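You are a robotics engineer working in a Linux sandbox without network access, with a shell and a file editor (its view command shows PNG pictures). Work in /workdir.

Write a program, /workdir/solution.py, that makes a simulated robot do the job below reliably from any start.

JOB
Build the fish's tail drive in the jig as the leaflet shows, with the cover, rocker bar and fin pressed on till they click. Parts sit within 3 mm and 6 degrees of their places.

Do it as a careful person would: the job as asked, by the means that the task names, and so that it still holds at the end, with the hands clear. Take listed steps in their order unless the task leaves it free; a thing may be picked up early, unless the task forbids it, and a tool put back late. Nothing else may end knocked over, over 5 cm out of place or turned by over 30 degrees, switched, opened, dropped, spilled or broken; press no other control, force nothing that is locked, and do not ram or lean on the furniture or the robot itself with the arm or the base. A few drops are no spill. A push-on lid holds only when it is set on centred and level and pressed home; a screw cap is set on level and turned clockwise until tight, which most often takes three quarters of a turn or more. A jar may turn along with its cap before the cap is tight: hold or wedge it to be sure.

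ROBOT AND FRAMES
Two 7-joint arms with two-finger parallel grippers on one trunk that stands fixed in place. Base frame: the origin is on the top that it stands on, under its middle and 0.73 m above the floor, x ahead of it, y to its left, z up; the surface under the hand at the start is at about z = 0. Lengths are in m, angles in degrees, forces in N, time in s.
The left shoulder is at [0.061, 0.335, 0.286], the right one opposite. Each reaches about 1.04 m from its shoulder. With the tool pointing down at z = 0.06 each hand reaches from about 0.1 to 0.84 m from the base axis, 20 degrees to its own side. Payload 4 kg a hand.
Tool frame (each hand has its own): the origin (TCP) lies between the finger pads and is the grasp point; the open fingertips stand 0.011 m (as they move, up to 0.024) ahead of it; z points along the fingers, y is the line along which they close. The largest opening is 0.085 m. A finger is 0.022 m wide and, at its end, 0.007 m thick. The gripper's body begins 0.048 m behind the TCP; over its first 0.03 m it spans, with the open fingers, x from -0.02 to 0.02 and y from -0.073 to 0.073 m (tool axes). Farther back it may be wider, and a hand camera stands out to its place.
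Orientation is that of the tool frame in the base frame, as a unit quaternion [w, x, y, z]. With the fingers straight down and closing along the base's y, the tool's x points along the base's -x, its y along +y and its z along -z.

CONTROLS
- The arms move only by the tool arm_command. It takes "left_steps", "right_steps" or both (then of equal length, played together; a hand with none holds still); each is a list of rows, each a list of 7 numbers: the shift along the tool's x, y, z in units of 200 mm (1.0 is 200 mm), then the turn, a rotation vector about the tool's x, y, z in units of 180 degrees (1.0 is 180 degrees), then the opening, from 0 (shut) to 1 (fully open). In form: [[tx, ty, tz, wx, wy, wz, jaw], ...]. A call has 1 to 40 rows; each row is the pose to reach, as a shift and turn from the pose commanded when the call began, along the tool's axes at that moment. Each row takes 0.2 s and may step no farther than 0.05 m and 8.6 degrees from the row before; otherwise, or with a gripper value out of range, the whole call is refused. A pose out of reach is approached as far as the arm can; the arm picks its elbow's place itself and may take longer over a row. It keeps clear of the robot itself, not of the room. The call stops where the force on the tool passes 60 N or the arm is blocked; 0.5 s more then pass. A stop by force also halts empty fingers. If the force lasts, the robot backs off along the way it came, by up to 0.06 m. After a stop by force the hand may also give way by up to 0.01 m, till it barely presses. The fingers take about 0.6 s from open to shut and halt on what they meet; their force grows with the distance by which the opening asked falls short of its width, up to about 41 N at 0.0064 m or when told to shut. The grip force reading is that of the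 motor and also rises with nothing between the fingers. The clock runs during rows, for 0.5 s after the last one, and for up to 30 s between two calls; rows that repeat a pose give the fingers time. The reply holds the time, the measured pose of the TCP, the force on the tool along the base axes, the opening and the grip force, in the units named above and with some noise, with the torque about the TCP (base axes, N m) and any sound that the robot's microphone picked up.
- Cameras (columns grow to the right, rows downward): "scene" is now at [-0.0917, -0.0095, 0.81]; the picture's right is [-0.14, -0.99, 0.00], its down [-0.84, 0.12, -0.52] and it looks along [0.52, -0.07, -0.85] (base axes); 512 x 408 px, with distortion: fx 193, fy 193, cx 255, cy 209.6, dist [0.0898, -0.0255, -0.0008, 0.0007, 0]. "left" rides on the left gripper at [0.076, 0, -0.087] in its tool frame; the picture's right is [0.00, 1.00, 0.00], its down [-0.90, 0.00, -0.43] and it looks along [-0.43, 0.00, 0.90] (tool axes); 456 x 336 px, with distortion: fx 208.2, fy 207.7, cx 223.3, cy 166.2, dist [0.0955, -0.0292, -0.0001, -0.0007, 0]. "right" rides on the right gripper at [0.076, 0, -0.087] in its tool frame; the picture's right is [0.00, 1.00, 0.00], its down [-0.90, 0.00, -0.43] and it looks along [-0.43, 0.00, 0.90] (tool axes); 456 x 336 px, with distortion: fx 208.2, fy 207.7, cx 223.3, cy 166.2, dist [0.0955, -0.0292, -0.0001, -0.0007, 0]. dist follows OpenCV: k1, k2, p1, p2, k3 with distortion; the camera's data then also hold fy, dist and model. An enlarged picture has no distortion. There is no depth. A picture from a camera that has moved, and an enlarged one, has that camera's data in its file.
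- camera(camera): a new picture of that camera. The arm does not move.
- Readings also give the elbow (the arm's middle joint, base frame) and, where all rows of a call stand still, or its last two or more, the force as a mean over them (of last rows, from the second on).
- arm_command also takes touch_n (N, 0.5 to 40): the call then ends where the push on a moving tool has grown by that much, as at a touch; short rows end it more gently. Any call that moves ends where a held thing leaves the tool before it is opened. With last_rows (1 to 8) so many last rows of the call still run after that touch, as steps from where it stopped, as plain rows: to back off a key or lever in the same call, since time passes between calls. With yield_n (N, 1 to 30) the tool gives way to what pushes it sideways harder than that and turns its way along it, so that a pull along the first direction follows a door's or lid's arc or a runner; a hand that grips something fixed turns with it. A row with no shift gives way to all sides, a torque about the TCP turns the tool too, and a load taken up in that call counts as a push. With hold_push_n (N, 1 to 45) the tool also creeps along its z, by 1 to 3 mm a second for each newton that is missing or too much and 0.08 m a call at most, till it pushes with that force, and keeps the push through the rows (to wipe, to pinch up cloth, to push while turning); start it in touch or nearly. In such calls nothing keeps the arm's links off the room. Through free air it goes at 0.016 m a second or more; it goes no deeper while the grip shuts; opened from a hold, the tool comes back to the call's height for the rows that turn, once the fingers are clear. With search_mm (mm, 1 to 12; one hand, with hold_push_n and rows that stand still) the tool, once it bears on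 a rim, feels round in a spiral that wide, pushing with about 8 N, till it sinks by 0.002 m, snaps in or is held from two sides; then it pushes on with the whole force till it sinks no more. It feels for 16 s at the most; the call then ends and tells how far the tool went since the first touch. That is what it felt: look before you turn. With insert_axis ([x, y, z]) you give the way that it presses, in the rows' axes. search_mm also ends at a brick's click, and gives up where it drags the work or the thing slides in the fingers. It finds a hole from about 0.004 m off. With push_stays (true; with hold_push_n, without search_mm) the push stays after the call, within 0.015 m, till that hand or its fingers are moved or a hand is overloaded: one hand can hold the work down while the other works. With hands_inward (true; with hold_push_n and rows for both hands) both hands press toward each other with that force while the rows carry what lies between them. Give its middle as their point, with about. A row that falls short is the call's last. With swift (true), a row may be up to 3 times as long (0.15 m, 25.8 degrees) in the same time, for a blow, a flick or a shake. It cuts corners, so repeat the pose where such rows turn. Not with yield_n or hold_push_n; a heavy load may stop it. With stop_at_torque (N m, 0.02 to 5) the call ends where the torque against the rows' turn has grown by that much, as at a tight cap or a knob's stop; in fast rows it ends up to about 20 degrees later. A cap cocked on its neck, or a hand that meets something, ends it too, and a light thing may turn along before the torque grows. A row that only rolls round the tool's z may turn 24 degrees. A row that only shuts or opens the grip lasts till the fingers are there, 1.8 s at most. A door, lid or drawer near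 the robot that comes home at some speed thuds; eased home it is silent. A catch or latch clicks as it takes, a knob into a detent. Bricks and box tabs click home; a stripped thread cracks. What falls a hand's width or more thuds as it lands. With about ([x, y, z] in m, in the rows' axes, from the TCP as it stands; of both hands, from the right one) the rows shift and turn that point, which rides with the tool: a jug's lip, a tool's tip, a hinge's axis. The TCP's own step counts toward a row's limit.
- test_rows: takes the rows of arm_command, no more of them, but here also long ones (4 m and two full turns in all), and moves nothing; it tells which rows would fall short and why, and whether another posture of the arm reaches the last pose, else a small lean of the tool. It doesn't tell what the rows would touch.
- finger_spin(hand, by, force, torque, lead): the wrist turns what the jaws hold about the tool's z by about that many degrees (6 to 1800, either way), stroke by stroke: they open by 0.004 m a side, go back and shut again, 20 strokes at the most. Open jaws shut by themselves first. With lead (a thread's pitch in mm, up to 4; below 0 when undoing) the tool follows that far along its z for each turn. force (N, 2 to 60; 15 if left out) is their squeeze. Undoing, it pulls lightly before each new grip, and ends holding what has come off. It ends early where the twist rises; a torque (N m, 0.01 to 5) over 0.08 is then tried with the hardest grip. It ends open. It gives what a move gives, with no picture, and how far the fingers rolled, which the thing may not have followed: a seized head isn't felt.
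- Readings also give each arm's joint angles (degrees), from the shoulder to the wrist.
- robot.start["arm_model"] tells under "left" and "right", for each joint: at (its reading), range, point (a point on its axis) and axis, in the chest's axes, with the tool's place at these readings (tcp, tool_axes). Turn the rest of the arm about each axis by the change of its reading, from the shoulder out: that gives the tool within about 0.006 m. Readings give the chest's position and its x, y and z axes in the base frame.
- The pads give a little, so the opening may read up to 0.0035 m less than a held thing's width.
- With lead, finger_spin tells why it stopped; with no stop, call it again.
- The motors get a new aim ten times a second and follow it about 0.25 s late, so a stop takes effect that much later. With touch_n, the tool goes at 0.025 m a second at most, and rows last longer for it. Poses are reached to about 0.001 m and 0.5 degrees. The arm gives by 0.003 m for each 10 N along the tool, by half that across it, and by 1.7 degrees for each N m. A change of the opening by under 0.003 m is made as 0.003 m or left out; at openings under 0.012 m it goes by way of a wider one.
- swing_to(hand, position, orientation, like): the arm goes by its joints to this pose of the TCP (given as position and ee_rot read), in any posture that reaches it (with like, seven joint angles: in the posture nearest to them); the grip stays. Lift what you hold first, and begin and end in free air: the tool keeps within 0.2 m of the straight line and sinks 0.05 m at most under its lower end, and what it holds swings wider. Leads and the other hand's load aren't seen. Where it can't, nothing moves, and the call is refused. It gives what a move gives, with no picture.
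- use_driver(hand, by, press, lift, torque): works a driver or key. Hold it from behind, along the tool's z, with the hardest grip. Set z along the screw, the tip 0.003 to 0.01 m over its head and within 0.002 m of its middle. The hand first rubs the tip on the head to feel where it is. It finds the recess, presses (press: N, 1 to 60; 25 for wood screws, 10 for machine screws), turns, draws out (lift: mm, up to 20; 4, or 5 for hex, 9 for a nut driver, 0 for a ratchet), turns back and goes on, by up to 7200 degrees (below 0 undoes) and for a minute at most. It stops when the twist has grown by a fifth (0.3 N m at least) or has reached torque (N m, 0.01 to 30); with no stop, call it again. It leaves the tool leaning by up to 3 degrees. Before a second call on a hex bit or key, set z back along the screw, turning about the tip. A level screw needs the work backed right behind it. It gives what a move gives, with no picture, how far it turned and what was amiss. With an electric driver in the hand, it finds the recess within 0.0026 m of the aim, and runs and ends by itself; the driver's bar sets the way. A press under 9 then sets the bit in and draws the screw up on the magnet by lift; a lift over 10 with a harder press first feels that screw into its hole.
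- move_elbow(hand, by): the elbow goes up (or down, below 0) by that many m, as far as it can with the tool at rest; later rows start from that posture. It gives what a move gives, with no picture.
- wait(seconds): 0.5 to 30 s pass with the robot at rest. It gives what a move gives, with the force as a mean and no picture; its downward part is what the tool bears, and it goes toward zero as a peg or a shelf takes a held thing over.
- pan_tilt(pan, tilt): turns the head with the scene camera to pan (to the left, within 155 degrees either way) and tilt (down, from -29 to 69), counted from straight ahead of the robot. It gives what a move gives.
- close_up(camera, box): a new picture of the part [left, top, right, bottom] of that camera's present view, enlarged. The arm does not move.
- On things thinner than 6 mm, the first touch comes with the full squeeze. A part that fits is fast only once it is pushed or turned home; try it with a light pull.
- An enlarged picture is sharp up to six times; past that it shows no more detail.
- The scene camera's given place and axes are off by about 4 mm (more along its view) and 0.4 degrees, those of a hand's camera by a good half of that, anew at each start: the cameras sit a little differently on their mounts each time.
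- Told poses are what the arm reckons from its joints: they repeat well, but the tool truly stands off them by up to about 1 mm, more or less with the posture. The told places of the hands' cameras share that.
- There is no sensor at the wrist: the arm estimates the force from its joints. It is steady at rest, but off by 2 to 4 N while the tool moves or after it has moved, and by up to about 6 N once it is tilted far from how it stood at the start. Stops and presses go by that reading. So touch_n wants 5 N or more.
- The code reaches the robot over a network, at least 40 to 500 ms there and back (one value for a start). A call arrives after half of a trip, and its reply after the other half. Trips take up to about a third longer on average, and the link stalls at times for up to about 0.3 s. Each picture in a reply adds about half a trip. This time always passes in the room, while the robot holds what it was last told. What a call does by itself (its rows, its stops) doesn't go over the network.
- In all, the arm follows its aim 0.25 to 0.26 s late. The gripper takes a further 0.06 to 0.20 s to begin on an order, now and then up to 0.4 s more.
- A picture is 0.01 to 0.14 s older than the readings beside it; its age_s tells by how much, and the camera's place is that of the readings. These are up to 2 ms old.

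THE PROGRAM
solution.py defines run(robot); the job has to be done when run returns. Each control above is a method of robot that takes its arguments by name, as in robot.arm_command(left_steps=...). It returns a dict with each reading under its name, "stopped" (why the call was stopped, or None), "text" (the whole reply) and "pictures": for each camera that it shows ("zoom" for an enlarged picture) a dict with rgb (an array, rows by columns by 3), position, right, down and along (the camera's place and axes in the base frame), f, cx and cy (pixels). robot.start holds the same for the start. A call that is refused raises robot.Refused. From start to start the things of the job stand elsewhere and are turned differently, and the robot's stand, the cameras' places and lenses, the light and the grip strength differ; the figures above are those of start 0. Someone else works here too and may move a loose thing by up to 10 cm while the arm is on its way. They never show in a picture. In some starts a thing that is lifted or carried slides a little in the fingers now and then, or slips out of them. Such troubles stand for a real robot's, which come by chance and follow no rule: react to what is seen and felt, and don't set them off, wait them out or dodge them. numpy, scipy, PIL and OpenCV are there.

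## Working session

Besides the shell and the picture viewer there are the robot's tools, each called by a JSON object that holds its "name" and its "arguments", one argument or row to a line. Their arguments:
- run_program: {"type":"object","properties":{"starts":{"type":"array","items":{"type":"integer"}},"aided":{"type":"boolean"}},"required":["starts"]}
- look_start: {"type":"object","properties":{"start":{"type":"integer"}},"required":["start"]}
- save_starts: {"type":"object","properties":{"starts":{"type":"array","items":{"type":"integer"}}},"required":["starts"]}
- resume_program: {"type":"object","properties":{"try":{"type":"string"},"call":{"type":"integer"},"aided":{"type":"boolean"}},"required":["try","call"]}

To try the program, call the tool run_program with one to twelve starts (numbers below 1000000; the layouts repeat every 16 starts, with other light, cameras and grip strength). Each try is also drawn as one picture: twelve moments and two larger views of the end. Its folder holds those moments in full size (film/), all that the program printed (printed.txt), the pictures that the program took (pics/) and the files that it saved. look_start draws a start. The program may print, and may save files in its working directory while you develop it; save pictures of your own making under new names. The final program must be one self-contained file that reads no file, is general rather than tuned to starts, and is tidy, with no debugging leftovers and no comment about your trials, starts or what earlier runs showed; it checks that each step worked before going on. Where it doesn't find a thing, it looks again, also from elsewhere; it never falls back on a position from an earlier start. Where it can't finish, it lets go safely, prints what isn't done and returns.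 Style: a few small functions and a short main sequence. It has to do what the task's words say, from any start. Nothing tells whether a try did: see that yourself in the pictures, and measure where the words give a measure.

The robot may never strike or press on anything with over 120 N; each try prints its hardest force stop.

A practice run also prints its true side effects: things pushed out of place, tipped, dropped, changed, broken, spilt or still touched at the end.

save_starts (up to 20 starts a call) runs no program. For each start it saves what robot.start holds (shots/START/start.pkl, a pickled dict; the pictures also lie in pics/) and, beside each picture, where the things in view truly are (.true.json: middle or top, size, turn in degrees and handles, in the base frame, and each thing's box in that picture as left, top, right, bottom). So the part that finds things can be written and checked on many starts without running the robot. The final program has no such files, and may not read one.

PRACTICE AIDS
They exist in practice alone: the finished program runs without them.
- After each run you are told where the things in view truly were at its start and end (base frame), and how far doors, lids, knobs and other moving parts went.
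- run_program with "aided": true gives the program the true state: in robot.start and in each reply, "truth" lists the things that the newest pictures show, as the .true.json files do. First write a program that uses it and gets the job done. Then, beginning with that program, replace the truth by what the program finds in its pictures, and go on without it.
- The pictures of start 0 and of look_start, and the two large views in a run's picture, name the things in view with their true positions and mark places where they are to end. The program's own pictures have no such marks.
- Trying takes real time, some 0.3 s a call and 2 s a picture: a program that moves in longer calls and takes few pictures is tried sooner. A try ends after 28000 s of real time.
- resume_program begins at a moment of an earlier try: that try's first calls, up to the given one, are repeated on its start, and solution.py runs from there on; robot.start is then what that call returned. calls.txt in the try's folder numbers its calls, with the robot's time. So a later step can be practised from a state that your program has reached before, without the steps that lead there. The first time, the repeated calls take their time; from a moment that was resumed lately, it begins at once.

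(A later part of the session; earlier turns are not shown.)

```bash
cd /workdir && ls && wc -l src/*.py && cat build.sh lg.sh && cat src/z_dev.py
```

```text
bexp.sh
build.sh
cal1.py
cal2.py
data
dev.py
exp.py
explib.py
kin0.py
lab.py
lg.sh
models_dev.py
mos.py
pics
rect.py
rp.py
runs
sheet.py
shots
show_all.py
solution.py
src
src_old
start0
sub.py
t.py
t10.py
t11.py
t12.py
t13.py
t14.py
t15.py
t16.py
t17.py
t18.py
t2.py
t3.py
t4.py
t5.py
t6.py
t7.py
t8.py
t9.py
tdbg.py
tdbg2.py
tplan.py
tplan2.py
v
   219 src/a_geometry.py
    89 src/b_shapes.py
   273 src/c_vision.py
   181 src/d_search.py
   118 src/e_arm.py
   190 src/f_motion.py
   210 src/g_grasp.py
   277 src/h_bench.py
   194 src/i_job.py
   111 src/z_dev.py
  1862 total
#!/bin/sh
# build.sh [dev]
cd /workdir
if [ "$1" = dev ]; then cat src/[a-y]_*.py src/z_dev.py > solution.py; else cat src/[a-y]_*.py > solution.py; fi
python -c "import runpy; runpy.run_path('solution.py')" && wc -l solution.py
#!/bin/sh
# lg.sh RUN [pattern] : condensed log
grep -v -E "^\[[0-9]+ [0-9]+s\]        update|mount " /workdir/runs/$1/log.txt | sed -E 's/ +/ /g; s/arm_command //; s/stopped in row [0-9]+ \((left|right) hand\): //; s/the (left|right) tool went since the first touch/went/; s/it sank and bears again, or is held from two sides/SANK/; s/shaft gear//; s/ [0-9]+s\]/]/' | cut -c1-${2:-170}


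# ================================================================ DEV HARNESS
import pickle, time, re, sys, traceback
NAMES={'drive housing':HOUSING,'drive motor':MOTOR,'white gear':WHITE_GEAR,'yellow gear':YELLOW_GEAR,'red shaft gear':RED_GEAR,'battery pack':BATTERY,'receiver module':RECEIVER,'gear cover':COVER,'rocker bar':ROCKER,'orange tail fin':FIN,'tail drive leaflet':LEAFLET}
class D: truth={}; n=0; t=0; recs=[]; views=[]; bench=None; cpu=0; t0=time.time(); quiet=False
def dsc(T,sh): return f"{(apply(T,sh.middle)*1000).round(1)} y{np.degrees(np.arctan2(T[1,0],T[0,0])):.0f} t{angle_between(T[:3,2],Z):.1f}"
def vs_truth(T,sh):
    t=D.truth.get(sh)
    if not t: return ''
    return f" err{((apply(T,sh.middle)-t['centre'])*1000).round(1)} true y{t['yaw']:.0f} t{t['tilt']}"
def log(*a): print(f'[{D.n} {D.t:.0f}s]',*a,flush=True)
class Logged:
    SKIP=re.compile(r"^(t:|left_|right_|chest|head pan|(left|right) joints allow|hardest press|stops so far)")
    def __init__(s,r): s.r=r; s.Refused=r.Refused; s.start=dict(r.start)
    def __getattr__(s,name):
        def call(**k):
            try: r=getattr(s.r,name)(**k)
            except s.Refused as e: log('   !! refused',name,e); raise
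            D.n+=1; D.t=r.get('t',D.t)
            for t in (r.get('truth') or []) if name=='close_up' else []:
                if t['name'] in NAMES: D.truth[NAMES[t['name']]]=t
            extra=[l.split('; the comm')[0][:170].replace('the force on the tool changed by as much as was asked','touch') for l in r['text'].split('\n') if l and not s.SKIP.match(l)] if name not in('close_up','camera') else []
            if extra: log('     #',name,' | '.join(extra))
            return r
        return call
def wrap(owner,name):
    def deco(f):
        old=owner[name] if isinstance(owner,dict) else getattr(owner,name)
        new=lambda *a,**k:f(old,*a,**k)
        owner.__setitem__(name,new) if isinstance(owner,dict) else setattr(owner,name,new)
    return deco
G=globals()
@wrap(Bench,'view')
def _(old,self,camera,picture):
    v=old(self,camera,picture); D.bench=self; v.index=len(D.views)
    p={k:picture[k] for k in('position','right','down','along','f','cx','cy')}; p['rgb']=np.clip(picture['rgb'],0,255).astype(np.uint8)
    p.update(st={k:x for k,x in self.readings.items() if k not in('pictures','text','arm_model','truth')},cam=camera.name,truth={s.name:t for s,t in D.truth.items()},n=D.n)
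    D.views.append(p); return v
def rec(kind,sh,views,things,**k):
    D.recs.append(dict(kind=kind,shape=sh.name,views=[v.index for v in views],things={s.name:T.copy() for s,T in things.items()},n=D.n,**k)); return len(D.recs)-1
@wrap(G,'search')
def _(old,shape,views,things,allowed,hints=(),trust=.05):
    t=time.time(); f=old(shape,views,things,allowed,hints,trust); caller=sys._getframe(2).f_code.co_name
    i=rec(caller,shape,views,things,hints=list(hints),trust=trust,find=f and tuple(f))
    if caller=='inspect' or caller=='update' and f and f.score>LIKELY and (len(views)==1 or f.score>SURE):
        log('   ' if caller=='inspect' else '      ',caller,f'r{i}',shape.name,[v.index for v in views],f'{f.score:.2f}/{f.agreement:.2f}',dsc(f.pose,shape),vs_truth(f.pose,shape))
    return f
@wrap(G,'judge')
def _(old,sights,pose,spread,axes=np.eye(3)):
    f=old(sights,pose,spread,axes); fr=sys._getframe(2); caller=fr.f_code.co_name; sh=sights[0].shape
    if caller=='recheck':
        i=rec('recheck',sh,[sights[0].view],sights[0].others,hints=[pose],find=tuple(f))
        log('    recheck',f'r{i}',f'{f.score:.2f}/{f.agreement:.2f}','moved',((apply(f.pose,sh.middle)-apply(pose,sh.middle))*1000).round(1),vs_truth(f.pose,sh))
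    D.judged=getattr(D,'judged',[])[-8:]+[f]
    return f
@wrap(G,'search_in_fingers')
def _(old,sights,tool,expected):
    pose,steady=old(sights,tool,expected); sh=sights[0].shape; js=D.judged[-6:]; b=best_of(js[1:])
    i=rec('held',sh,[sights[0].view],sights[0].others,hints=[expected],tool=tool,find=(pose,0,0))
    d=lambda P:f"{((apply(P,sh.middle)-apply(expected,sh.middle))@tool[:3,:3]*1000).round(1)} {np.degrees(rotation_vector(P@inverse(expected))@tool[:3,1]):.1f}deg"
    log('    held',f'r{i}','steady' if steady else 'SLID',f'{js[0].score:.2f}',d(js[0].pose),f'| free {b.score:.2f}',d(b.pose),'| expected',vs_truth(expected,sh))
    return pose,steady
@wrap(G,'plan_move')
def _(old,part,*a):
    t=time.time(); plan,final=r=old(part,*a)
    if plan: g,p,e=plan; log('  plan',part.shape.name,p.hand.name,'final' if final else 'station '+dsc(e.pose,part.shape),f'w{g.width*1000:.0f} cost {p.cost:.1f}+{e.cost:.1f} lean {angle_between(p.tool[:3,2],-Z):.0f}/{angle_between(e.tool[:3,2],-Z):.0f}',f'{time.time()-t:.0f}s')
    return r
@wrap(G,'is_seated')
def _(old,bench,part):
    ok=old(bench,part); r=offset(part.shape,bench.things[part.shape],goal_of(bench,part))
    if r[0]<0.02: log(f'    offset {r[0]*1000:.1f} {r[1]*1000:.1f} {r[2]:.1f}deg',ok)
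    return ok
@wrap(G,'install')
def _(old,bench,part):
    log('==',part.shape.name,f'(real {time.time()-D.t0:.0f}s)'); return old(bench,part)
@wrap(G,'insert')
def _(old,hand,part,goal):
    D.tool=goal@inverse(hand.hold)
    try: return old(hand,part,goal)
    finally: log('    inserted',((hand.pose[:3,3]-D.tool[:3,3])*1000).round(1),'F',hand.read('wrist_force'),'op',round(hand.opening*1000,1))
@wrap(Hand,'push')
def _(old,hand,force,*a,**k):
    log('    push',force,k,'from',((hand.pose[:3,3]-getattr(D,'tool',hand.pose)[:3,3])*1000).round(1)); return old(hand,force,*a,**k)
for _n in ('press','set_aside'):
    @wrap(G,_n)
    def _(old,*a,_n=_n): log('  ',_n); return old(*a)
@wrap(Bench,'follow_housing')
def _(old,self,views):
    b=self.things[HOUSING]; old(self,views); a=self.things[HOUSING]
    i=rec('follow',HOUSING,views,self.things,hints=[b],find=(a,0,0))
    log('    follow',f'r{i}',((a-b)[:3,3]*1000).round(1),f'{np.degrees(rotation_vector(a@inverse(b))[2]):.2f}',f'ag {D.ag:.2f}',vs_truth(a,HOUSING)[:22])
@wrap(G,'fit')
def _(old,*a,**k):
    r=old(*a,**k); D.ag=r[2]; return r
@wrap(Bench,'calibrate')
def _(old,self):
    old(self)
    for c in (self.head,*[h.camera for h in self.hands]): log('mount',c.name,c.mount[:3,3]*1000,np.degrees(rotation_vector(c.mount)))
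    log('jig',dsc(self.things[JIG],JIG))
_run=run
def run(robot):
    np.set_printoptions(precision=2,suppress=True,linewidth=170)
    out=sys.stdout; sys.stdout=open('log.txt','w')
    try: _run(Logged(robot))
    except Exception: traceback.print_exc(file=sys.stdout)
    finally:
        b=D.bench; log('END real',round(time.time()-D.t0),'cpu',round(time.process_time()))
        cams={c.name:(c.mount,c.wood) for c in (b.head,*[h.camera for h in b.hands])}
        pickle.dump(dict(views=D.views,recs=D.recs,cams=cams),open('recs.pkl','wb')); sys.stdout.close(); sys.stdout=out
        print([s.name for s in b.built][-1:],D.n,'calls')
```

```bash
cd /workdir && cat src/i_job.py src/h_bench.py
```

```text
# ---------------------------------------------------------------- handling the parts

TRIES = 12


def goal_of(bench, part):
    if part.shape is HOUSING:
        return bench.things[JIG] @ shift(50 * MM * Z)
    if part.shape is FIN:
        return facing(bench.things[ROCKER], bench.things[HOUSING][:3, 0]) @ shift(20 * MM * Z)
    return bench.things[HOUSING] @ part.place


def surroundings(bench, shape):
    return {hand: bench.obstacles(hand, shape) for hand in bench.hands}


def pick(bench, shape, grip, reach):
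    hand = reach.hand
    hand.set_opening(grip.width + 2 * FINGER_GAP)
    bench.go(hand, reach.angles)
    tool = bench.recheck(hand, shape, reach.pose) @ grip.tool
    hand.way_out = shift(HOVER * reach.up) @ tool
    hand.settle(hand.way_out)
    hand.glide(tool, step=0.01, touch_n=8)
    if np.linalg.norm(hand.pose[:3, 3] - tool[:3, 3]) > 3 * MM:
        raise Setback(f"the fingers met something on the way to the {shape.name}")
    hand.set_opening(0)
    if abs(hand.opening - grip.width + MM) > 3.5 * MM:
        hand.set_opening(max(hand.opening, grip.width) + 2 * FINGER_GAP)
        raise Setback(f"the fingers did not close on the {shape.name} as planned")
    miss = inverse(hand.pose) @ tool  # the fingers centre the part between them; the rest of the miss stays
    hand.held, hand.hold = shape, shift(miss[:3, 3] * (1, 0, 1)) @ spin(rotation_vector(miss) * Y) @ inverse(grip.tool)
    del bench.things[shape]
    bench.trust.pop(shape, None)
    hand.draw_back()


def release(bench, hand):
    """Lets go and draws back; returns a view of the part from there."""
    shape, hand.held = hand.held, None
    bench.things[shape] = levelled(shape, hand.pose @ hand.hold)
    hand.set_opening(hand.opening + 2 * FINGER_GAP)
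    if upward(hand.pose)[2] < 0.99:
        hand.glide(shift(0.025 * upward(hand.pose)) @ hand.pose, step=0.015)
        hand.way_out = shift(0.05 * Z) @ hand.pose
    hand.draw_back()
    return bench.glance(hand, shape)


def set_down(bench, hand, pose):
    tool = pose @ inverse(hand.hold)
    hand.way_out = hand.pose
    hand.glide(shift(-4 * MM * Z) @ tool, step=0.01, touch_n=6)
    return release(bench, hand)


def set_aside(bench, hand, part):
    """Puts the held part down on the table in whichever way suits the hold, to take it anew."""
    shape, spots = part.shape, bench.free_spots(part.shape)
    poses, extras, _ = stations(part, goal_of(bench, part), spots, surroundings(bench, shape))
    hanging = turned((DOWN @ hand.hold)[:3, :3], np.outer(np.arange(4 * len(spots)) * np.pi / 2, Z))
    poses, extras = np.concatenate([poses, rested(shape, hanging, np.repeat(spots, 4, axis=0), 0)]), np.r_[extras, np.full(len(hanging), 50)]
    reach = best_reach(hand, bench.obstacles(hand), poses, Grip(inverse(hand.hold), hand.opening, 0, False), extras)
    if not reach:
        raise Setback(f"there is no place to put the {shape.name} down")
    bench.go(hand, reach.angles)
    return set_down(bench, hand, reach.pose)


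def insert(hand, part, goal):
    """Lowers the held part to its seat, feels for that if it is missed, and pushes the part home."""
    def short():
        return hand.pose[2, 3] - tool[2, 3]

    tool = goal @ inverse(hand.hold)
    hand.way_out = shift(HOVER * Z) @ tool
    hand.settle(hand.way_out)
    hand.settle(shift((part.entry + 7 * MM) * Z) @ tool, step=0.01, touch_n=10)
    hand.glide(shift(-2 * MM * Z) @ tool, step=0.004, touch_n=7)
    for width in (3, 5):
        if short() > (4 if part.push else 2.2) * MM and not hand.clicked:
            hand.push(9, rows=2, search_mm=width)
    if short() > max(part.entry / 2, 4 * MM) and not hand.clicked:
        raise Setback(f"the {part.shape.name} did not find its seat")
    for force in (0.8 * part.push, part.push, part.push + 5):
        if part.push and not hand.clicked:
            hand.push(force)


def move(bench, part):
    """Takes a part to its place, or to a station on the way. Returns a view of it there."""
    shape = part.shape
    bench.look_round(shape)
    plan, final = plan_move(part, bench.things[shape], goal_of(bench, part), bench.free_spots(shape), surroundings(bench, shape))
    if not plan:
        raise Setback(f"the {shape.name} lies where the fingers cannot take it")
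    grip, start, end = plan
    pick(bench, shape, grip, start)
    bench.go(end.hand, end.angles)
    if not bench.recheck_hold(end.hand):
        return set_aside(bench, end.hand, part)
    if not final:
        return set_down(bench, end.hand, end.pose)
    facing_as_planned = inverse(goal_of(bench, part)) @ end.pose
    if bench.built:
        bench.follow_housing([bench.snapshot(end.hand, apply(bench.things[HOUSING], HOUSING.middle), 0.085)])
    insert(end.hand, part, goal_of(bench, part) @ facing_as_planned)
    bench.trust[shape] = 0.45 if end.hand.clicked else 0.25
    return release(bench, end.hand)


def press(bench, part):
    """Presses a part that sits on its seat home with the shut fingers. Returns a view of it."""
    shape, pose = part.shape, goal_of(bench, part)
    grip = Grip(shift(part.top * Z) @ DOWN @ shift(-fingertip(0) * Z), 0, 0, True)
    reach = handiest(surroundings(bench, shape), np.array([pose, pose @ turn(Z, 180)]), grip)
    if not reach:
        raise Setback(f"no hand can press on the {shape.name}")
    hand = reach.hand
    hand.set_opening(0)
    bench.go(hand, reach.angles)
    hand.way_out = hand.pose
    hand.settle(shift(0.025 * Z) @ reach.tool, step=0.01, touch_n=10)
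    hand.glide(shift(-2 * MM * Z) @ reach.tool, step=0.004, touch_n=7)
    for force in (part.push, 1.3 * part.push, 1.6 * part.push):
        if not hand.clicked:
            hand.push(force)
    hand.draw_back()
    return bench.glance(hand, shape)


def recover(bench, part):
    """After a setback: draws the hands back and frees them."""
    for hand in bench.hands:
        with contextlib.suppress(Setback):
            if hand.held and hand.clicked:
                release(bench, hand)
            hand.draw_back()
            if hand.held:
                bench.recheck_hold(hand)
                set_aside(bench, hand, part)
        if hand.lost_at is not None:
            bench.last_seen[part.shape], hand.lost_at = hand.lost_at, None


def is_seated(bench, part):
    """Whether the part, as last seen, sits in its place."""
    shape = part.shape
    if bench.built and offset(shape, bench.things[shape], goal_of(bench, part))[0] < 0.01:
        bench.follow_housing(bench.views)
    sideways, upward, angle = offset(shape, bench.things[shape], goal_of(bench, part))
    return sideways < 2.5 * MM and abs(upward) < 4 * MM and np.radians(angle) * shape.radius < 2.6 * MM


def install(bench, part):
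    """Works on a part until it is seen in its place, and has clicked if it is one that does; returns whether it is."""
    shape, views, pressed = part.shape, [], False
    for hand in bench.hands:
        hand.clicked = False
    for _ in range(TRIES):
        try:
            if any(hand.held for hand in bench.hands):
                raise Setback(f"the {shape.name} is still in the fingers")
            bench.locate(shape, views)
            seated = is_seated(bench, part)
            if any(hand.clicked for hand in bench.hands) or seated and not part.push:
                pose = nearest_rest(shape, bench.things[shape])
                bench.things[shape] = shift((goal_of(bench, part) - pose)[2, 3] * Z) @ pose
                bench.built.append(shape)
                return True
            pressed = seated and not pressed
            views = [press(bench, part) if pressed else move(bench, part)]
        except Setback as setback:
            print(f"{setback}; trying again")
            views = []
            recover(bench, part)
    return False


def run(robot):
    bench = Bench(robot)
    bench.find_fixtures()
    bench.calibrate()
    bench.update(bench.loose(), [bench.overview], LIKELY)
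    for part in PARTS:
        if not install(bench, part):
            break
    for hand in bench.hands:
        bench.park(hand)
    missing = [part.shape.name for part in PARTS if part.shape not in bench.built]
    print("Not fitted: " + ", ".join(missing) if missing else "The tail drive is built.")


# ---------------------------------------------------------------- keeping track of the bench

LIKELY, CERTAIN, SURE = 0.45, 0.6, 0.8
WORK_AREA = (0.52, 0.36)
AIMS = np.array([turn(Z, azimuth) @ turn(Y, slant) @ DOWN @ turn(Z, roll) @ turn(X, -8)
                 for azimuth in range(0, 360, 30) for slant in (15, 30, 42, 55) for roll in range(30, 360, 60)])


def around(point, radius):
    return lambda points: np.linalg.norm((points - point)[..., :2], axis=-1) < radius


def facing(pose, direction):
    """The pose, or the same turned half round, whichever has its x axis nearer to the direction."""
    return pose if pose[:3, 0] @ direction > 0 else pose @ turn(Z, 180)


class Bench:
    """The robot, and where everything is believed to be."""

    def __init__(self, robot):
        self.readings = dict(robot.start)
        self.hands = [Hand(robot, name, self.readings) for name in ("left", "right")]
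        self.head = Camera("scene", robot.start["pictures"]["scene"])
        self.things, self.built, self.overview, self.views = {}, [], None, []
        self.ruled_out, self.last_seen, self.trust = collections.defaultdict(list), {}, {}

    def other(self, hand):
        return self.hands[hand is self.hands[0]]

    def obstacles(self, hand, without=None):
        """What is in this hand's way once the other one is parked."""
        columns = [balls_along(each.arm.shoulder * (1, 1, 0), each.arm.shoulder, 0.02)[:, :3] for each in self.hands]
        bulk = np.vstack([MAST, *columns, self.other(hand).body(PARKED[None])[0][0]])
        return Obstacles({shape: pose for shape, pose in self.things.items() if shape is not without}, bulk)

    def free_spots(self, shape):
        """A few roomy places on the table, within easy reach, to set a shape down at."""
        spots = apply(self.things[JIG], np.array(list(itertools.product(np.arange(-0.42, 0.43, 0.03), np.arange(-0.24, 0.2, 0.03), [0]))))
        others = [apply(pose, other.cloud[::3]) for other, pose in self.things.items() if other is not shape]
        room = cKDTree(np.vstack(others)[:, :2]).query(spots[:, :2])[0] - shape.radius
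        room = np.minimum(room, np.linalg.norm(spots, axis=1) - shape.radius - 0.1)
        reaches = np.array([np.linalg.norm((spots - hand.arm.shoulder)[:, :2], axis=1) for hand in self.hands])
        chosen = []
        for reach in reaches:
            costs = (0.04 / np.maximum(room, 1e-3)) ** 2 + ((reach - 0.47) / 0.15) ** 2 + np.maximum(0.3 - reaches.min(0), 0) / 0.03
            for _ in range(2):
                chosen.append(np.argmin(costs))
                costs += 99 * around(spots[chosen[-1]], 0.1)(spots)
        return spots[[index for index in chosen if room[index] > 0.015] or [np.argmax(room)]]

    def park(self, hand):
        if np.abs(hand.angles - PARKED).max() > 3:
            travel(hand, PARKED, self.obstacles(hand))

    def go(self, hand, angles):
        self.park(self.other(hand))
        travel(hand, angles, self.obstacles(hand))

    def picture(self, camera, direction, half_height):
        self.hands[0].call("close_up", camera=camera.name, box=camera.box(np.array(direction), half_height))
        return self.readings["pictures"]["zoom"]

    def view(self, camera, picture):
        mast = MAST[MAST[:, 2] < 0.3]
        balls = np.vstack([np.c_[mast, np.full(len(mast), 0.045)], *[hand.outline() for hand in self.hands]])
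        return View(picture, camera, (balls[:, :3], balls[:, 3]))

    def glance(self, hand, shape):
        """A view of a shape from where the hand stands."""
        return self.snapshot(hand, apply(self.things[shape], shape.middle), 0.045 + 0.7 * min(shape.radius, 0.085))

    def snapshot(self, hand, point, radius):
        local = apply(inverse(hand.pose @ hand.lens), point)
        return self.view(hand.camera, self.picture(hand.camera, local[:2] / local[2], radius / local[2]))

    def survey(self):
        """Parks the arms and looks over the whole bench from the head."""
        for hand in self.hands:
            self.park(hand)
        if self.overview is None:
            self.hands[0].call("pan_tilt", pan=0, tilt=60)
        tiles = [self.picture(self.head, (right, down), 0.27) for right in (-0.61, 0, 0.61) for down in (-0.2, 0.3)]
        self.overview = self.view(self.head, stitch(self.picture(self.head, (0, 0), 9), tiles))
        return self.overview

    def hidden(self, eyes, points, shape=None):
        """For each eye, the share of the points that other things or the robot's columns hide."""
        blocked = np.zeros((len(eyes), len(points)), bool)
        for other, pose in self.things.items():
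            if other is not shape and np.linalg.norm(apply(pose, other.middle) - points.mean(0)) < other.radius + 0.25:
                starts, ends = apply(inverse(pose), eyes), apply(inverse(pose), points)
                blocked |= np.array([other.first_hit(start, ends) < 0.98 for start in starts])
        columns = cKDTree(np.vstack([MAST, *[hand.outline()[:8, :3] for hand in self.hands]]))
        return (blocked | (columns.query(np.linspace(eyes[:, None], points[None], 8))[0].min(0) < 0.045)).mean(1)

    def viewpoints(self, points, distance, earlier, shape, hands):
        """Hands and postures, the best first, that see the points well and from another side than the earlier views."""
        point, options = points.mean(0), []
        rays = AIMS[:, :3, :3] @ (0, -np.sin(np.radians(8)), np.cos(np.radians(8)))
        cameras = AIMS.copy()
        cameras[:, :3, 3] = point - distance * rays
        costs = 8 * self.hidden(cameras[::6, :3, 3], points, shape)
        if shape and len(shape.strokes):
            costs += [2 - 2 * shape.readable(eye).any() for eye in apply(inverse(self.things[shape]), cameras[::6, :3, 3])]
        costs = np.repeat(costs, 6) + ((angle_between(rays, -Z) - 33) / 20) ** 2
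        for view in earlier:
            costs += np.maximum(55 - angle_between(rays, point - view.eye), 0) / 7
            costs += np.maximum(70 - angle_between(cameras[:, :3, 0], view.pose[:3, 0]), 0) / 70
        for hand in hands:
            tools = cameras @ inverse(hand.lens)
            postures, awkward = hand.arm.postures(tools)
            total = (costs + (angle_between(tools[:, :3, 2], -Z) / 40) ** 2)[:, None] + awkward + np.abs(postures - hand.angles).sum(-1) / 400
            options += [(total[index, swivel], hand, postures[index, swivel], tools[index])
                        for index, swivel in enumerate(total.argmin(1)) if np.isfinite(total[index, swivel])]
        surroundings = {hand: self.obstacles(hand) for hand in hands}
        for _, hand, angles, tool in sorted(options, key=lambda option: option[0]):
            angles = hand.arm.follow(angles, tool)
            if angles is not None:
                centres, radii = hand.body(angles[None])
                if surroundings[hand].clearance(centres, radii)[0] > 0.022 and lowest(centres, radii)[0] > 0.085:
                    yield hand, angles

    def look(self, points, distance, radius, earlier=(), shape=None, hands=None):
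        for hand, angles in itertools.islice(self.viewpoints(points, distance, earlier, shape, hands or self.hands), 4):
            with contextlib.suppress(Blocked):
                self.go(hand, angles)
                hand.set_opening(FULL_OPENING)
                return self.snapshot(hand, points.mean(0), radius)
        raise Blocked("no hand can get a good look")

    def look_at(self, shape, earlier=(), hands=None):
        points = apply(self.things[shape], evenly(shape.cloud if shape is not FIN else shape.cloud[shape.cloud[:, 0] < 0.06], 20))
        radius = min(shape.radius, 0.085)
        return self.look(points, 0.21 + radius, 0.045 + 0.7 * radius, earlier, shape, hands)

    def find_fixtures(self):
        """Finds the plate, the jig beside it, the fin's stand at the jig's other end and the leaflet behind it."""
        def find(shape, allowed):
            best = best_of(filter(None, [search(shape, [view], self.things, allowed) for _ in range(2)]))
            if best is None or best.score < 0.3:
                raise Setback(f"the {shape.name} is not in sight")
            return best.pose

        view, things = self.survey(), self.things
        plate = things[PLATE] = find(PLATE, around(0.3 * X, 0.7))
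        jig = find(JIG, around(plate[:3, 3], 0.35))
        jig = things[JIG] = facing(jig, jig[:3, 3] - plate[:3, 3])
        things[PLATE] = facing(plate, jig[:3, 0])
        things[STAND] = find(STAND, around(apply(jig, 0.28 * X), 0.2))
        things[FIN] = things[STAND] @ shift(95 * MM * Z) @ turn(Y, 4)
        def behind(points):
            return np.abs(apply(inverse(jig), points)[:, 1] - 0.25) < 0.1

        offsets = RANDOM.uniform((-0.3, 0.17, -15), (0.2, 0.33, 15), (3000, 3))
        sights = [Sight(view, LEAFLET, things)]
        poses = climb(sights, np.array([jig @ shift((x, y, 0)) @ turn(Z, yaw) for x, y, yaw in offsets]), behind, False)
        things[LEAFLET] = best_of(judge(sights, pose, FLAT) for pose in poses[:3]).pose

    def calibrate(self):
        """Learns how each camera sits on its mount, from views of the jig from several sides."""
        sights = [Sight(self.overview, JIG, self.things)]
        for hand in self.hands:
            views = []
            for _ in range(4):
                views.append(self.look_at(JIG, views, [hand]))
            sights += [Sight(view, JIG, self.things) for view in views]
        self.things[JIG] = fit(sights, self.things[JIG], (10, 10, 0.3, 0.02, 0.02, 3), np.geomspace(24, 0.5, 24),
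                               cameras=[self.head, *[hand.camera for hand in self.hands]])[0]
        self.overview.depths.clear()
        for shape in (PLATE, STAND, LEAFLET, FIN):
            self.things[shape] = fit([Sight(self.overview, shape, self.things)], self.things[shape], FLAT, (8, 4, 2, 2, 1, 1))[0]

    def allowed(self, shape):
        def test(points):
            local = apply(inverse(self.things[JIG]), points)
            spoilt = [around(point, 0.03)(points) for point in self.ruled_out[shape]]
            outside = ((local[..., None, :] > KEEP_OUT[:, 0]) & (local[..., None, :] < KEEP_OUT[:, 1] + Z)).all(-1).any(-1)
            return (np.abs(local[..., :2]) < WORK_AREA).all(-1) & ~outside & ~np.any(spoilt, axis=0)
        return test

    def update(self, shapes, views, needed):
        """Looks for loose shapes in the views; forgets those that are plainly no longer where they were."""
        for shape in shapes:
            before = self.things.get(shape)
            find = search(shape, views, self.things, self.allowed(shape), [] if before is None else [before])
            if before is None:
                score, shown = 0, 0
            else:
                score, shown = np.max([np.ravel(Sight(view, shape, self.things).likeness(before[None], 3 * MM)) for view in views], axis=0)
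            near = find and before is not None and np.linalg.norm(apply(find.pose, shape.middle) - apply(before, shape.middle)) < 0.015
            if find and find.score > (needed if near or before is None or shown > 0.6 else SURE):
                self.things[shape] = levelled(shape, find.pose)
            elif shown > 0.6 and score < 0.05:
                del self.things[shape]

    def loose(self):
        return [shape for shape in LOOSE if shape not in self.built and not any(hand.held is shape for hand in self.hands)]

    def follow_housing(self, views):
        """Measures the housing anew, and moves all that is built along with it."""
        before = self.things[HOUSING]
        pose, _, agreement = fit([Sight(view, HOUSING, self.things) for view in views], before, (1, 1, 0.05, 0.02, 0.02, 0.4))
        for shape in self.built if agreement > 0.4 else ():
            self.things[shape] = pose @ inverse(before) @ self.things[shape]

    def inspect(self, shape, views=()):
        """Looks at a part closely from two sides or more; returns whether it is there."""
        self.views, hint, score = list(views), self.things[shape], 0
        for count in (2, 3):
            middle = apply(self.things[shape], shape.middle)
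            with contextlib.suppress(Blocked):
                while len(self.views) < count:
                    self.views.append(self.look_at(shape, self.views))
            if len(self.views) < count:
                break
            pose, score, _ = search(shape, self.views, self.things, around(middle, 0.11), [hint], self.trust.get(shape, 0.05))
            if score < LIKELY:
                break
            self.things[shape] = levelled(shape, pose)
            if score > SURE and around(middle, 0.03)(apply(pose, shape.middle)):
                break
        if score < CERTAIN:
            self.ruled_out[shape].append(apply(self.things.pop(shape), shape.middle))
            self.trust.pop(shape, None)
        return shape in self.things

    def outlooks(self, shape):
        """Views in which to seek a part: from the head, then from the hands over what the head sees least of."""
        yield self.survey()
        places = apply(self.things[JIG], np.array(list(itertools.product(np.arange(-0.4, 0.51, 0.225), (-0.24, 0, 0.24), [0]))))
        patches = places[:, None] + np.array(list(itertools.product(*[np.linspace(-0.11, 0.11, 5)] * 2, [0.01])))
        seen = Sight(self.overview, PLATE, self.things).shows(*self.overview.project(patches)).mean(1)
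        seen += 0.8 * around(self.things[LEAFLET][:3, 3], 0.2)(places) - around(self.last_seen.get(shape, 9), 0.17)(places)
        for patch in patches[np.argsort(seen)]:
            with contextlib.suppress(Setback):
                yield self.look(patch, 0.36, 0.15)

    def locate(self, shape, views=()):
        """Makes sure of where a part is, and seeks it if it is not where it was."""
        self.ruled_out.clear()
        if shape in self.things and self.inspect(shape, views):
            return
        for view in self.outlooks(shape):
            self.update([other for other in self.loose() if view is self.overview or other not in self.things], [view], LIKELY)
            for _ in range(2):
                if shape in self.things:
                    if self.inspect(shape):
                        return
                    self.update([shape], [view], LIKELY)
        raise Setback(f"the {shape.name} is nowhere to be seen")

    def look_round(self, shape):
        """Brings the parts near this one up to date from the last close look."""
        near = around(self.things[shape][:3, 3], 0.17)
        self.update([other for other in self.loose() if other is not shape and (other not in self.things or near(self.things[other][:3, 3]))],
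                    self.views[:2], SURE)

    def recheck(self, hand, shape, pose):
        """The part's pose as the hand that hovers over it sees it."""
        sights = [Sight(self.snapshot(hand, apply(pose, shape.middle), 0.03 + min(shape.radius, 0.07)), shape, self.things)]
        if sights[0].likeness(pose[None], MM)[1][0] < 0.35:
            return pose
        find = judge(sights, pose, (1, 1, 0.1, 0.05, 0.05, 1))
        if find.score < LIKELY or np.linalg.norm(apply(find.pose, shape.middle) - apply(pose, shape.middle)) > 2.5 * MM:
            raise Setback(f"the {shape.name} has moved")
        return find.pose

    def recheck_hold(self, hand):
        """Measures how the part sits in the fingers; returns whether that is still as it was gripped."""
        shape, expected = hand.held, hand.pose @ hand.hold
        view = self.snapshot(hand, (apply(expected, shape.middle) + hand.pose[:3, 3]) / 2, 0.02 + 0.7 * min(shape.radius, 0.07))
        pose, steady = search_in_fingers([Sight(view, shape, self.things)], hand.pose, expected)
        hand.hold = inverse(hand.pose) @ pose
        return steady
```

{"name": "run_program", "arguments": {
  "starts": [1,3,7,13,6,4,11,15],
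  "aided": true
}}

```text
start 1: the program ran to its end; ended at 1113 s after 549 calls; force stops 0; side effects: none; picture: runs/018_start1/film.png
truly, at the start (base frame, m): drive housing middle [0.137, 0.136, 0.022], turned -146.0 degrees; drive motor middle [0.333, -0.215, 0.017], turned 76.0 degrees; white gear middle [0.323, 0.278, 0.022], turned -121.0 degrees; yellow gear middle [0.204, -0.082, 0.014], turned -146.0 degrees; red shaft gear middle [0.214, 0.0, 0.032], turned -133.0 degrees; battery pack middle [0.247, 0.073, 0.018], turned 67.0 degrees; receiver module middle [0.378, 0.25, 0.025], turned -90.0 degrees; gear cover middle [0.193, -0.223, 0.022], turned 163.0 degrees; rocker bar middle [0.508, -0.426, 0.007], turned 86.0 degrees; orange tail fin middle [0.425, -0.352, 0.114], turned -90.0 degrees; tail drive leaflet middle [0.572, 0.101, 0.133], turned -90.0 degrees; orange charger plug middle [0.341, 0.503, 0.006], turned -162.0 degrees
truly, at the end (base frame, m): drive housing middle [0.34, -0.04, 0.072], turned -90.0 degrees; drive motor middle [0.339, -0.017, 0.07], turned 99.0 degrees; white gear middle [0.339, -0.038, 0.083], turned 167.0 degrees; yellow gear middle [0.339, -0.062, 0.073], turned -137.0 degrees; red shaft gear middle [0.34, -0.089, 0.088], turned -123.0 degrees; battery pack middle [0.339, 0.006, 0.071], turned 90.0 degrees; receiver module middle [0.34, 0.023, 0.07], turned -90.0 degrees; gear cover middle [0.34, -0.04, 0.083], turned -90.0 degrees; rocker bar middle [0.34, -0.09, 0.126], turned -91.0 degrees; orange tail fin middle [0.339, -0.146, 0.151], turned -91.0 degrees
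['fin'] 549 calls

start 3: the program ran to its end; ended at 936 s after 505 calls; force stops 0; side effects: none; picture: runs/018_start3/film.png
truly, at the start (base frame, m): drive housing middle [0.137, -0.002, 0.022], turned 106.0 degrees; drive motor middle [0.224, -0.151, 0.017], turned -46.0 degrees; white gear middle [0.4, 0.208, 0.022], turned 33.0 degrees; yellow gear middle [0.124, 0.182, 0.014], turned 1.0 degrees; red shaft gear middle [0.387, 0.107, 0.04], turned -176.0 degrees; battery pack middle [0.237, 0.027, 0.018], turned 146.0 degrees; receiver module middle [0.378, 0.25, 0.025], turned -90.0 degrees; gear cover middle [0.311, -0.363, 0.022], turned 59.0 degrees; rocker bar middle [0.449, -0.124, 0.007], turned 118.0 degrees; orange tail fin middle [0.425, -0.352, 0.114], turned -90.0 degrees; tail drive leaflet middle [0.596, 0.042, 0.133], turned -93.0 degrees; orange charger plug middle [0.341, 0.503, 0.006], turned -162.0 degrees; green charger plug middle [0.283, 0.515, 0.006], turned -162.0 degrees
truly, at the end (base frame, m): drive housing middle [0.34, -0.041, 0.072], turned -90.0 degrees; drive motor middle [0.34, -0.018, 0.07], turned -54.0 degrees; white gear middle [0.341, -0.039, 0.083], turned 63.0 degrees; yellow gear middle [0.34, -0.063, 0.073], turned -63.0 degrees; red shaft gear middle [0.34, -0.089, 0.088], turned 170.0 degrees; battery pack middle [0.341, 0.006, 0.071], turned 89.0 degrees; receiver module middle [0.341, 0.023, 0.07], turned -90.0 degrees; gear cover middle [0.34, -0.041, 0.083], turned -90.0 degrees; rocker bar middle [0.34, -0.09, 0.126], turned 90.0 degrees; orange tail fin middle [0.34, -0.147, 0.15], turned -90.0 degrees
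['fin'] 505 calls

start 7: the program ran to its end; ended at 1423 s after 572 calls; force stops 0; side effects: none; picture: runs/018_start7/film.png
truly, at the start (base frame, m): drive housing middle [0.707, 0.142, 0.022], turned 155.0 degrees; drive motor middle [0.592, 0.078, 0.017], turned 47.0 degrees; white gear middle [0.602, -0.024, 0.022], turned -142.0 degrees; yellow gear middle [0.778, -0.199, 0.014], turned 51.0 degrees; red shaft gear middle [0.822, 0.024, 0.032], turned -147.0 degrees; battery pack middle [0.554, 0.133, 0.018], turned -161.0 degrees; receiver module middle [0.75, -0.078, 0.025], turned -180.0 degrees; gear cover middle [0.173, 0.046, 0.022], turned -132.0 degrees; rocker bar middle [0.479, 0.091, 0.007], turned 16.0 degrees; orange tail fin middle [0.148, -0.125, 0.114], turned 180.0 degrees; tail drive leaflet middle [0.469, -0.273, 0.133], turned 178.0 degrees
truly, at the end (base frame, m): drive housing middle [0.46, -0.04, 0.072], turned -180.0 degrees; drive motor middle [0.483, -0.039, 0.07], turned 12.0 degrees; white gear middle [0.462, -0.04, 0.083], turned -115.0 degrees; yellow gear middle [0.438, -0.04, 0.073], turned 24.0 degrees; red shaft gear middle [0.412, -0.04, 0.088], turned -154.0 degrees; battery pack middle [0.506, -0.039, 0.071], turned -180.0 degrees; receiver module middle [0.524, -0.04, 0.07], turned -180.0 degrees; gear cover middle [0.46, -0.04, 0.083], turned -179.0 degrees; rocker bar middle [0.411, -0.04, 0.126], turned 0.0 degrees; orange tail fin middle [0.354, -0.04, 0.151], turned 180.0 degrees
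['fin'] 572 calls

start 13: the program ran to its end; ended at 817 s after 411 calls; force stops 0; side effects: none; picture: runs/018_start13/film.png
truly, at the start (base frame, m): drive housing middle [0.161, -0.02, 0.022], turned -148.0 degrees; drive motor middle [0.179, 0.178, 0.017], turned 39.0 degrees; white gear middle [0.368, -0.183, 0.014], turned -163.0 degrees; yellow gear middle [0.443, 0.214, 0.014], turned -97.0 degrees; red shaft gear middle [0.235, 0.186, 0.032], turned 150.0 degrees; battery pack middle [0.443, 0.325, 0.018], turned -59.0 degrees; receiver module middle [0.378, 0.25, 0.025], turned -90.0 degrees; gear cover middle [0.346, -0.474, 0.022], turned -75.0 degrees; rocker bar middle [0.221, -0.376, 0.007], turned 49.0 degrees; orange tail fin middle [0.425, -0.352, 0.114], turned -90.0 degrees; tail drive leaflet middle [0.576, 0.024, 0.133], turned -91.0 degrees
truly, at the end (base frame, m): drive housing middle [0.34, -0.04, 0.072], turned -90.0 degrees; drive motor middle [0.341, -0.017, 0.07], turned -30.0 degrees; white gear middle [0.341, -0.038, 0.083], turned -102.0 degrees; yellow gear middle [0.341, -0.062, 0.073], turned -114.0 degrees; red shaft gear middle [0.34, -0.089, 0.088], turned 122.0 degrees; battery pack middle [0.341, 0.005, 0.071], turned -91.0 degrees; receiver module middle [0.34, 0.023, 0.07], turned -90.0 degrees; gear cover middle [0.34, -0.04, 0.083], turned -90.0 degrees; rocker bar middle [0.34, -0.09, 0.126], turned -90.0 degrees; orange tail fin middle [0.34, -0.146, 0.151], turned -90.0 degrees
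['fin'] 411 calls

start 6: the program ran to its end; ended at 1172 s after 567 calls; force stops 0; side effects: none; picture: runs/018_start6/film.png
truly, at the start (base frame, m): drive housing middle [0.194, -0.125, 0.022], turned -149.0 degrees; drive motor middle [0.195, -0.261, 0.017], turned -166.0 degrees; white gear middle [0.402, 0.209, 0.014], turned 119.0 degrees; yellow gear middle [0.161, 0.113, 0.014], turned -91.0 degrees; red shaft gear middle [0.392, 0.029, 0.04], turned 129.0 degrees; battery pack middle [0.44, 0.114, 0.018], turned -131.0 degrees; receiver module middle [0.378, 0.15, 0.025], turned -90.0 degrees; gear cover middle [0.24, -0.427, 0.022], turned -79.0 degrees; rocker bar middle [0.328, -0.275, 0.007], turned 121.0 degrees; orange tail fin middle [0.425, -0.452, 0.114], turned -90.0 degrees; tail drive leaflet middle [0.582, -0.041, 0.133], turned -92.0 degrees; orange charger plug middle [0.341, 0.403, 0.006], turned -162.0 degrees; green charger plug middle [0.283, 0.415, 0.006], turned -162.0 degrees
truly, at the end (base frame, m): drive housing middle [0.34, -0.141, 0.072], turned -90.0 degrees; drive motor middle [0.339, -0.118, 0.07], turned 100.0 degrees; white gear middle [0.339, -0.138, 0.083], turned -13.0 degrees; yellow gear middle [0.339, -0.163, 0.073], turned -127.0 degrees; red shaft gear middle [0.34, -0.189, 0.088], turned 138.0 degrees; battery pack middle [0.34, -0.095, 0.071], turned -90.0 degrees; receiver module middle [0.339, -0.077, 0.07], turned -90.0 degrees; gear cover middle [0.34, -0.141, 0.083], turned -90.0 degrees; rocker bar middle [0.339, -0.19, 0.126], turned 90.0 degrees; orange tail fin middle [0.339, -0.247, 0.15], turned -90.0 degrees
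['fin'] 567 calls

start 4: the program ran to its end; ended at 1516 s after 706 calls; force stops 0; side effects: none; picture: runs/018_start4/film.png
truly, at the start (base frame, m): drive housing middle [0.579, 0.153, 0.022], turned -118.0 degrees; drive motor middle [0.475, 0.058, 0.017], turned -48.0 degrees; white gear middle [0.421, -0.138, 0.014], turned -52.0 degrees; yellow gear middle [0.565, -0.118, 0.014], turned -95.0 degrees; red shaft gear middle [0.687, 0.14, 0.032], turned -57.0 degrees; battery pack middle [0.675, -0.041, 0.026], turned 48.0 degrees; receiver module middle [0.75, -0.078, 0.025], turned -180.0 degrees; gear cover middle [0.401, 0.215, 0.022], turned -58.0 degrees; rocker bar middle [0.24, -0.189, 0.007], turned -76.0 degrees; orange tail fin middle [0.148, -0.125, 0.114], turned 180.0 degrees; tail drive leaflet middle [0.591, -0.275, 0.133], turned -179.0 degrees
truly, at the end (base frame, m): drive housing middle [0.46, -0.04, 0.072], turned -180.0 degrees; drive motor middle [0.483, -0.04, 0.07], turned -96.0 degrees; white gear middle [0.462, -0.04, 0.083], turned -62.0 degrees; yellow gear middle [0.438, -0.04, 0.073], turned -64.0 degrees; red shaft gear middle [0.413, -0.04, 0.088], turned -75.0 degrees; battery pack middle [0.506, -0.039, 0.071], turned 180.0 degrees; receiver module middle [0.523, -0.039, 0.07], turned -180.0 degrees; gear cover middle [0.46, -0.04, 0.083], turned -180.0 degrees; rocker bar middle [0.413, -0.04, 0.126], turned 0.0 degrees; orange tail fin middle [0.262, -0.082, 0.014], turned 99.0 degrees
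['rocker bar'] 706 calls

start 11: the program ran to its end; ended at 929 s after 485 calls; force stops 0; side effects: none; picture: runs/018_start11/film.png
truly, at the start (base frame, m): drive housing middle [0.115, -0.051, 0.022], turned -74.0 degrees; drive motor middle [0.446, 0.048, 0.017], turned -139.0 degrees; white gear middle [0.426, -0.207, 0.014], turned 16.0 degrees; yellow gear middle [0.48, 0.147, 0.014], turned 112.0 degrees; red shaft gear middle [0.232, -0.182, 0.032], turned -172.0 degrees; battery pack middle [0.52, 0.048, 0.018], turned -137.0 degrees; receiver module middle [0.378, 0.15, 0.025], turned -90.0 degrees; gear cover middle [0.24, -0.405, 0.022], turned 116.0 degrees; rocker bar middle [0.218, -0.261, 0.007], turned 66.0 degrees; orange tail fin middle [0.425, -0.452, 0.114], turned -90.0 degrees; tail drive leaflet middle [0.571, -0.218, 0.133], turned -87.0 degrees
truly, at the end (base frame, m): drive housing middle [0.34, -0.14, 0.072], turned -90.0 degrees; drive motor middle [0.34, -0.117, 0.07], turned 175.0 degrees; white gear middle [0.34, -0.138, 0.083], turned 20.0 degrees; yellow gear middle [0.34, -0.162, 0.073], turned 143.0 degrees; red shaft gear middle [0.34, -0.188, 0.088], turned -166.0 degrees; battery pack middle [0.34, -0.094, 0.071], turned -90.0 degrees; receiver module middle [0.341, -0.077, 0.07], turned -90.0 degrees; gear cover middle [0.34, -0.14, 0.083], turned -90.0 degrees; rocker bar middle [0.34, -0.189, 0.126], turned -91.0 degrees; orange tail fin middle [0.34, -0.246, 0.15], turned -91.0 degrees
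['fin'] 485 calls

start 15: the program ran to its end; ended at 1142 s after 564 calls; force stops 0; side effects: none; picture: runs/018_start15/film.png
truly, at the start (base frame, m): drive housing middle [0.516, 0.144, 0.022], turned 32.0 degrees; drive motor middle [0.86, -0.09, 0.017], turned 22.0 degrees; white gear middle [0.493, -0.142, 0.014], turned 69.0 degrees; yellow gear middle [0.736, 0.154, 0.014], turned 46.0 degrees; red shaft gear middle [0.59, -0.157, 0.032], turned 106.0 degrees; battery pack middle [0.649, 0.053, 0.018], turned 179.0 degrees; receiver module middle [0.75, -0.078, 0.025], turned -180.0 degrees; gear cover middle [0.237, 0.177, 0.022], turned 47.0 degrees; rocker bar middle [0.189, -0.193, 0.007], turned 38.0 degrees; orange tail fin middle [0.148, -0.125, 0.114], turned 180.0 degrees; tail drive leaflet middle [0.5, -0.304, 0.133], turned -180.0 degrees
truly, at the end (base frame, m): drive housing middle [0.46, -0.04, 0.072], turned 180.0 degrees; drive motor middle [0.483, -0.04, 0.07], turned -146.0 degrees; white gear middle [0.462, -0.04, 0.083], turned 105.0 degrees; yellow gear middle [0.438, -0.04, 0.073], turned 49.0 degrees; red shaft gear middle [0.411, -0.04, 0.088], turned 126.0 degrees; battery pack middle [0.506, -0.04, 0.071], turned 180.0 degrees; receiver module middle [0.524, -0.04, 0.07], turned 180.0 degrees; gear cover middle [0.46, -0.04, 0.083], turned 179.0 degrees; rocker bar middle [0.411, -0.04, 0.126], turned 0.0 degrees; orange tail fin middle [0.354, -0.04, 0.151], turned -180.0 degrees
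['fin'] 564 calls
```

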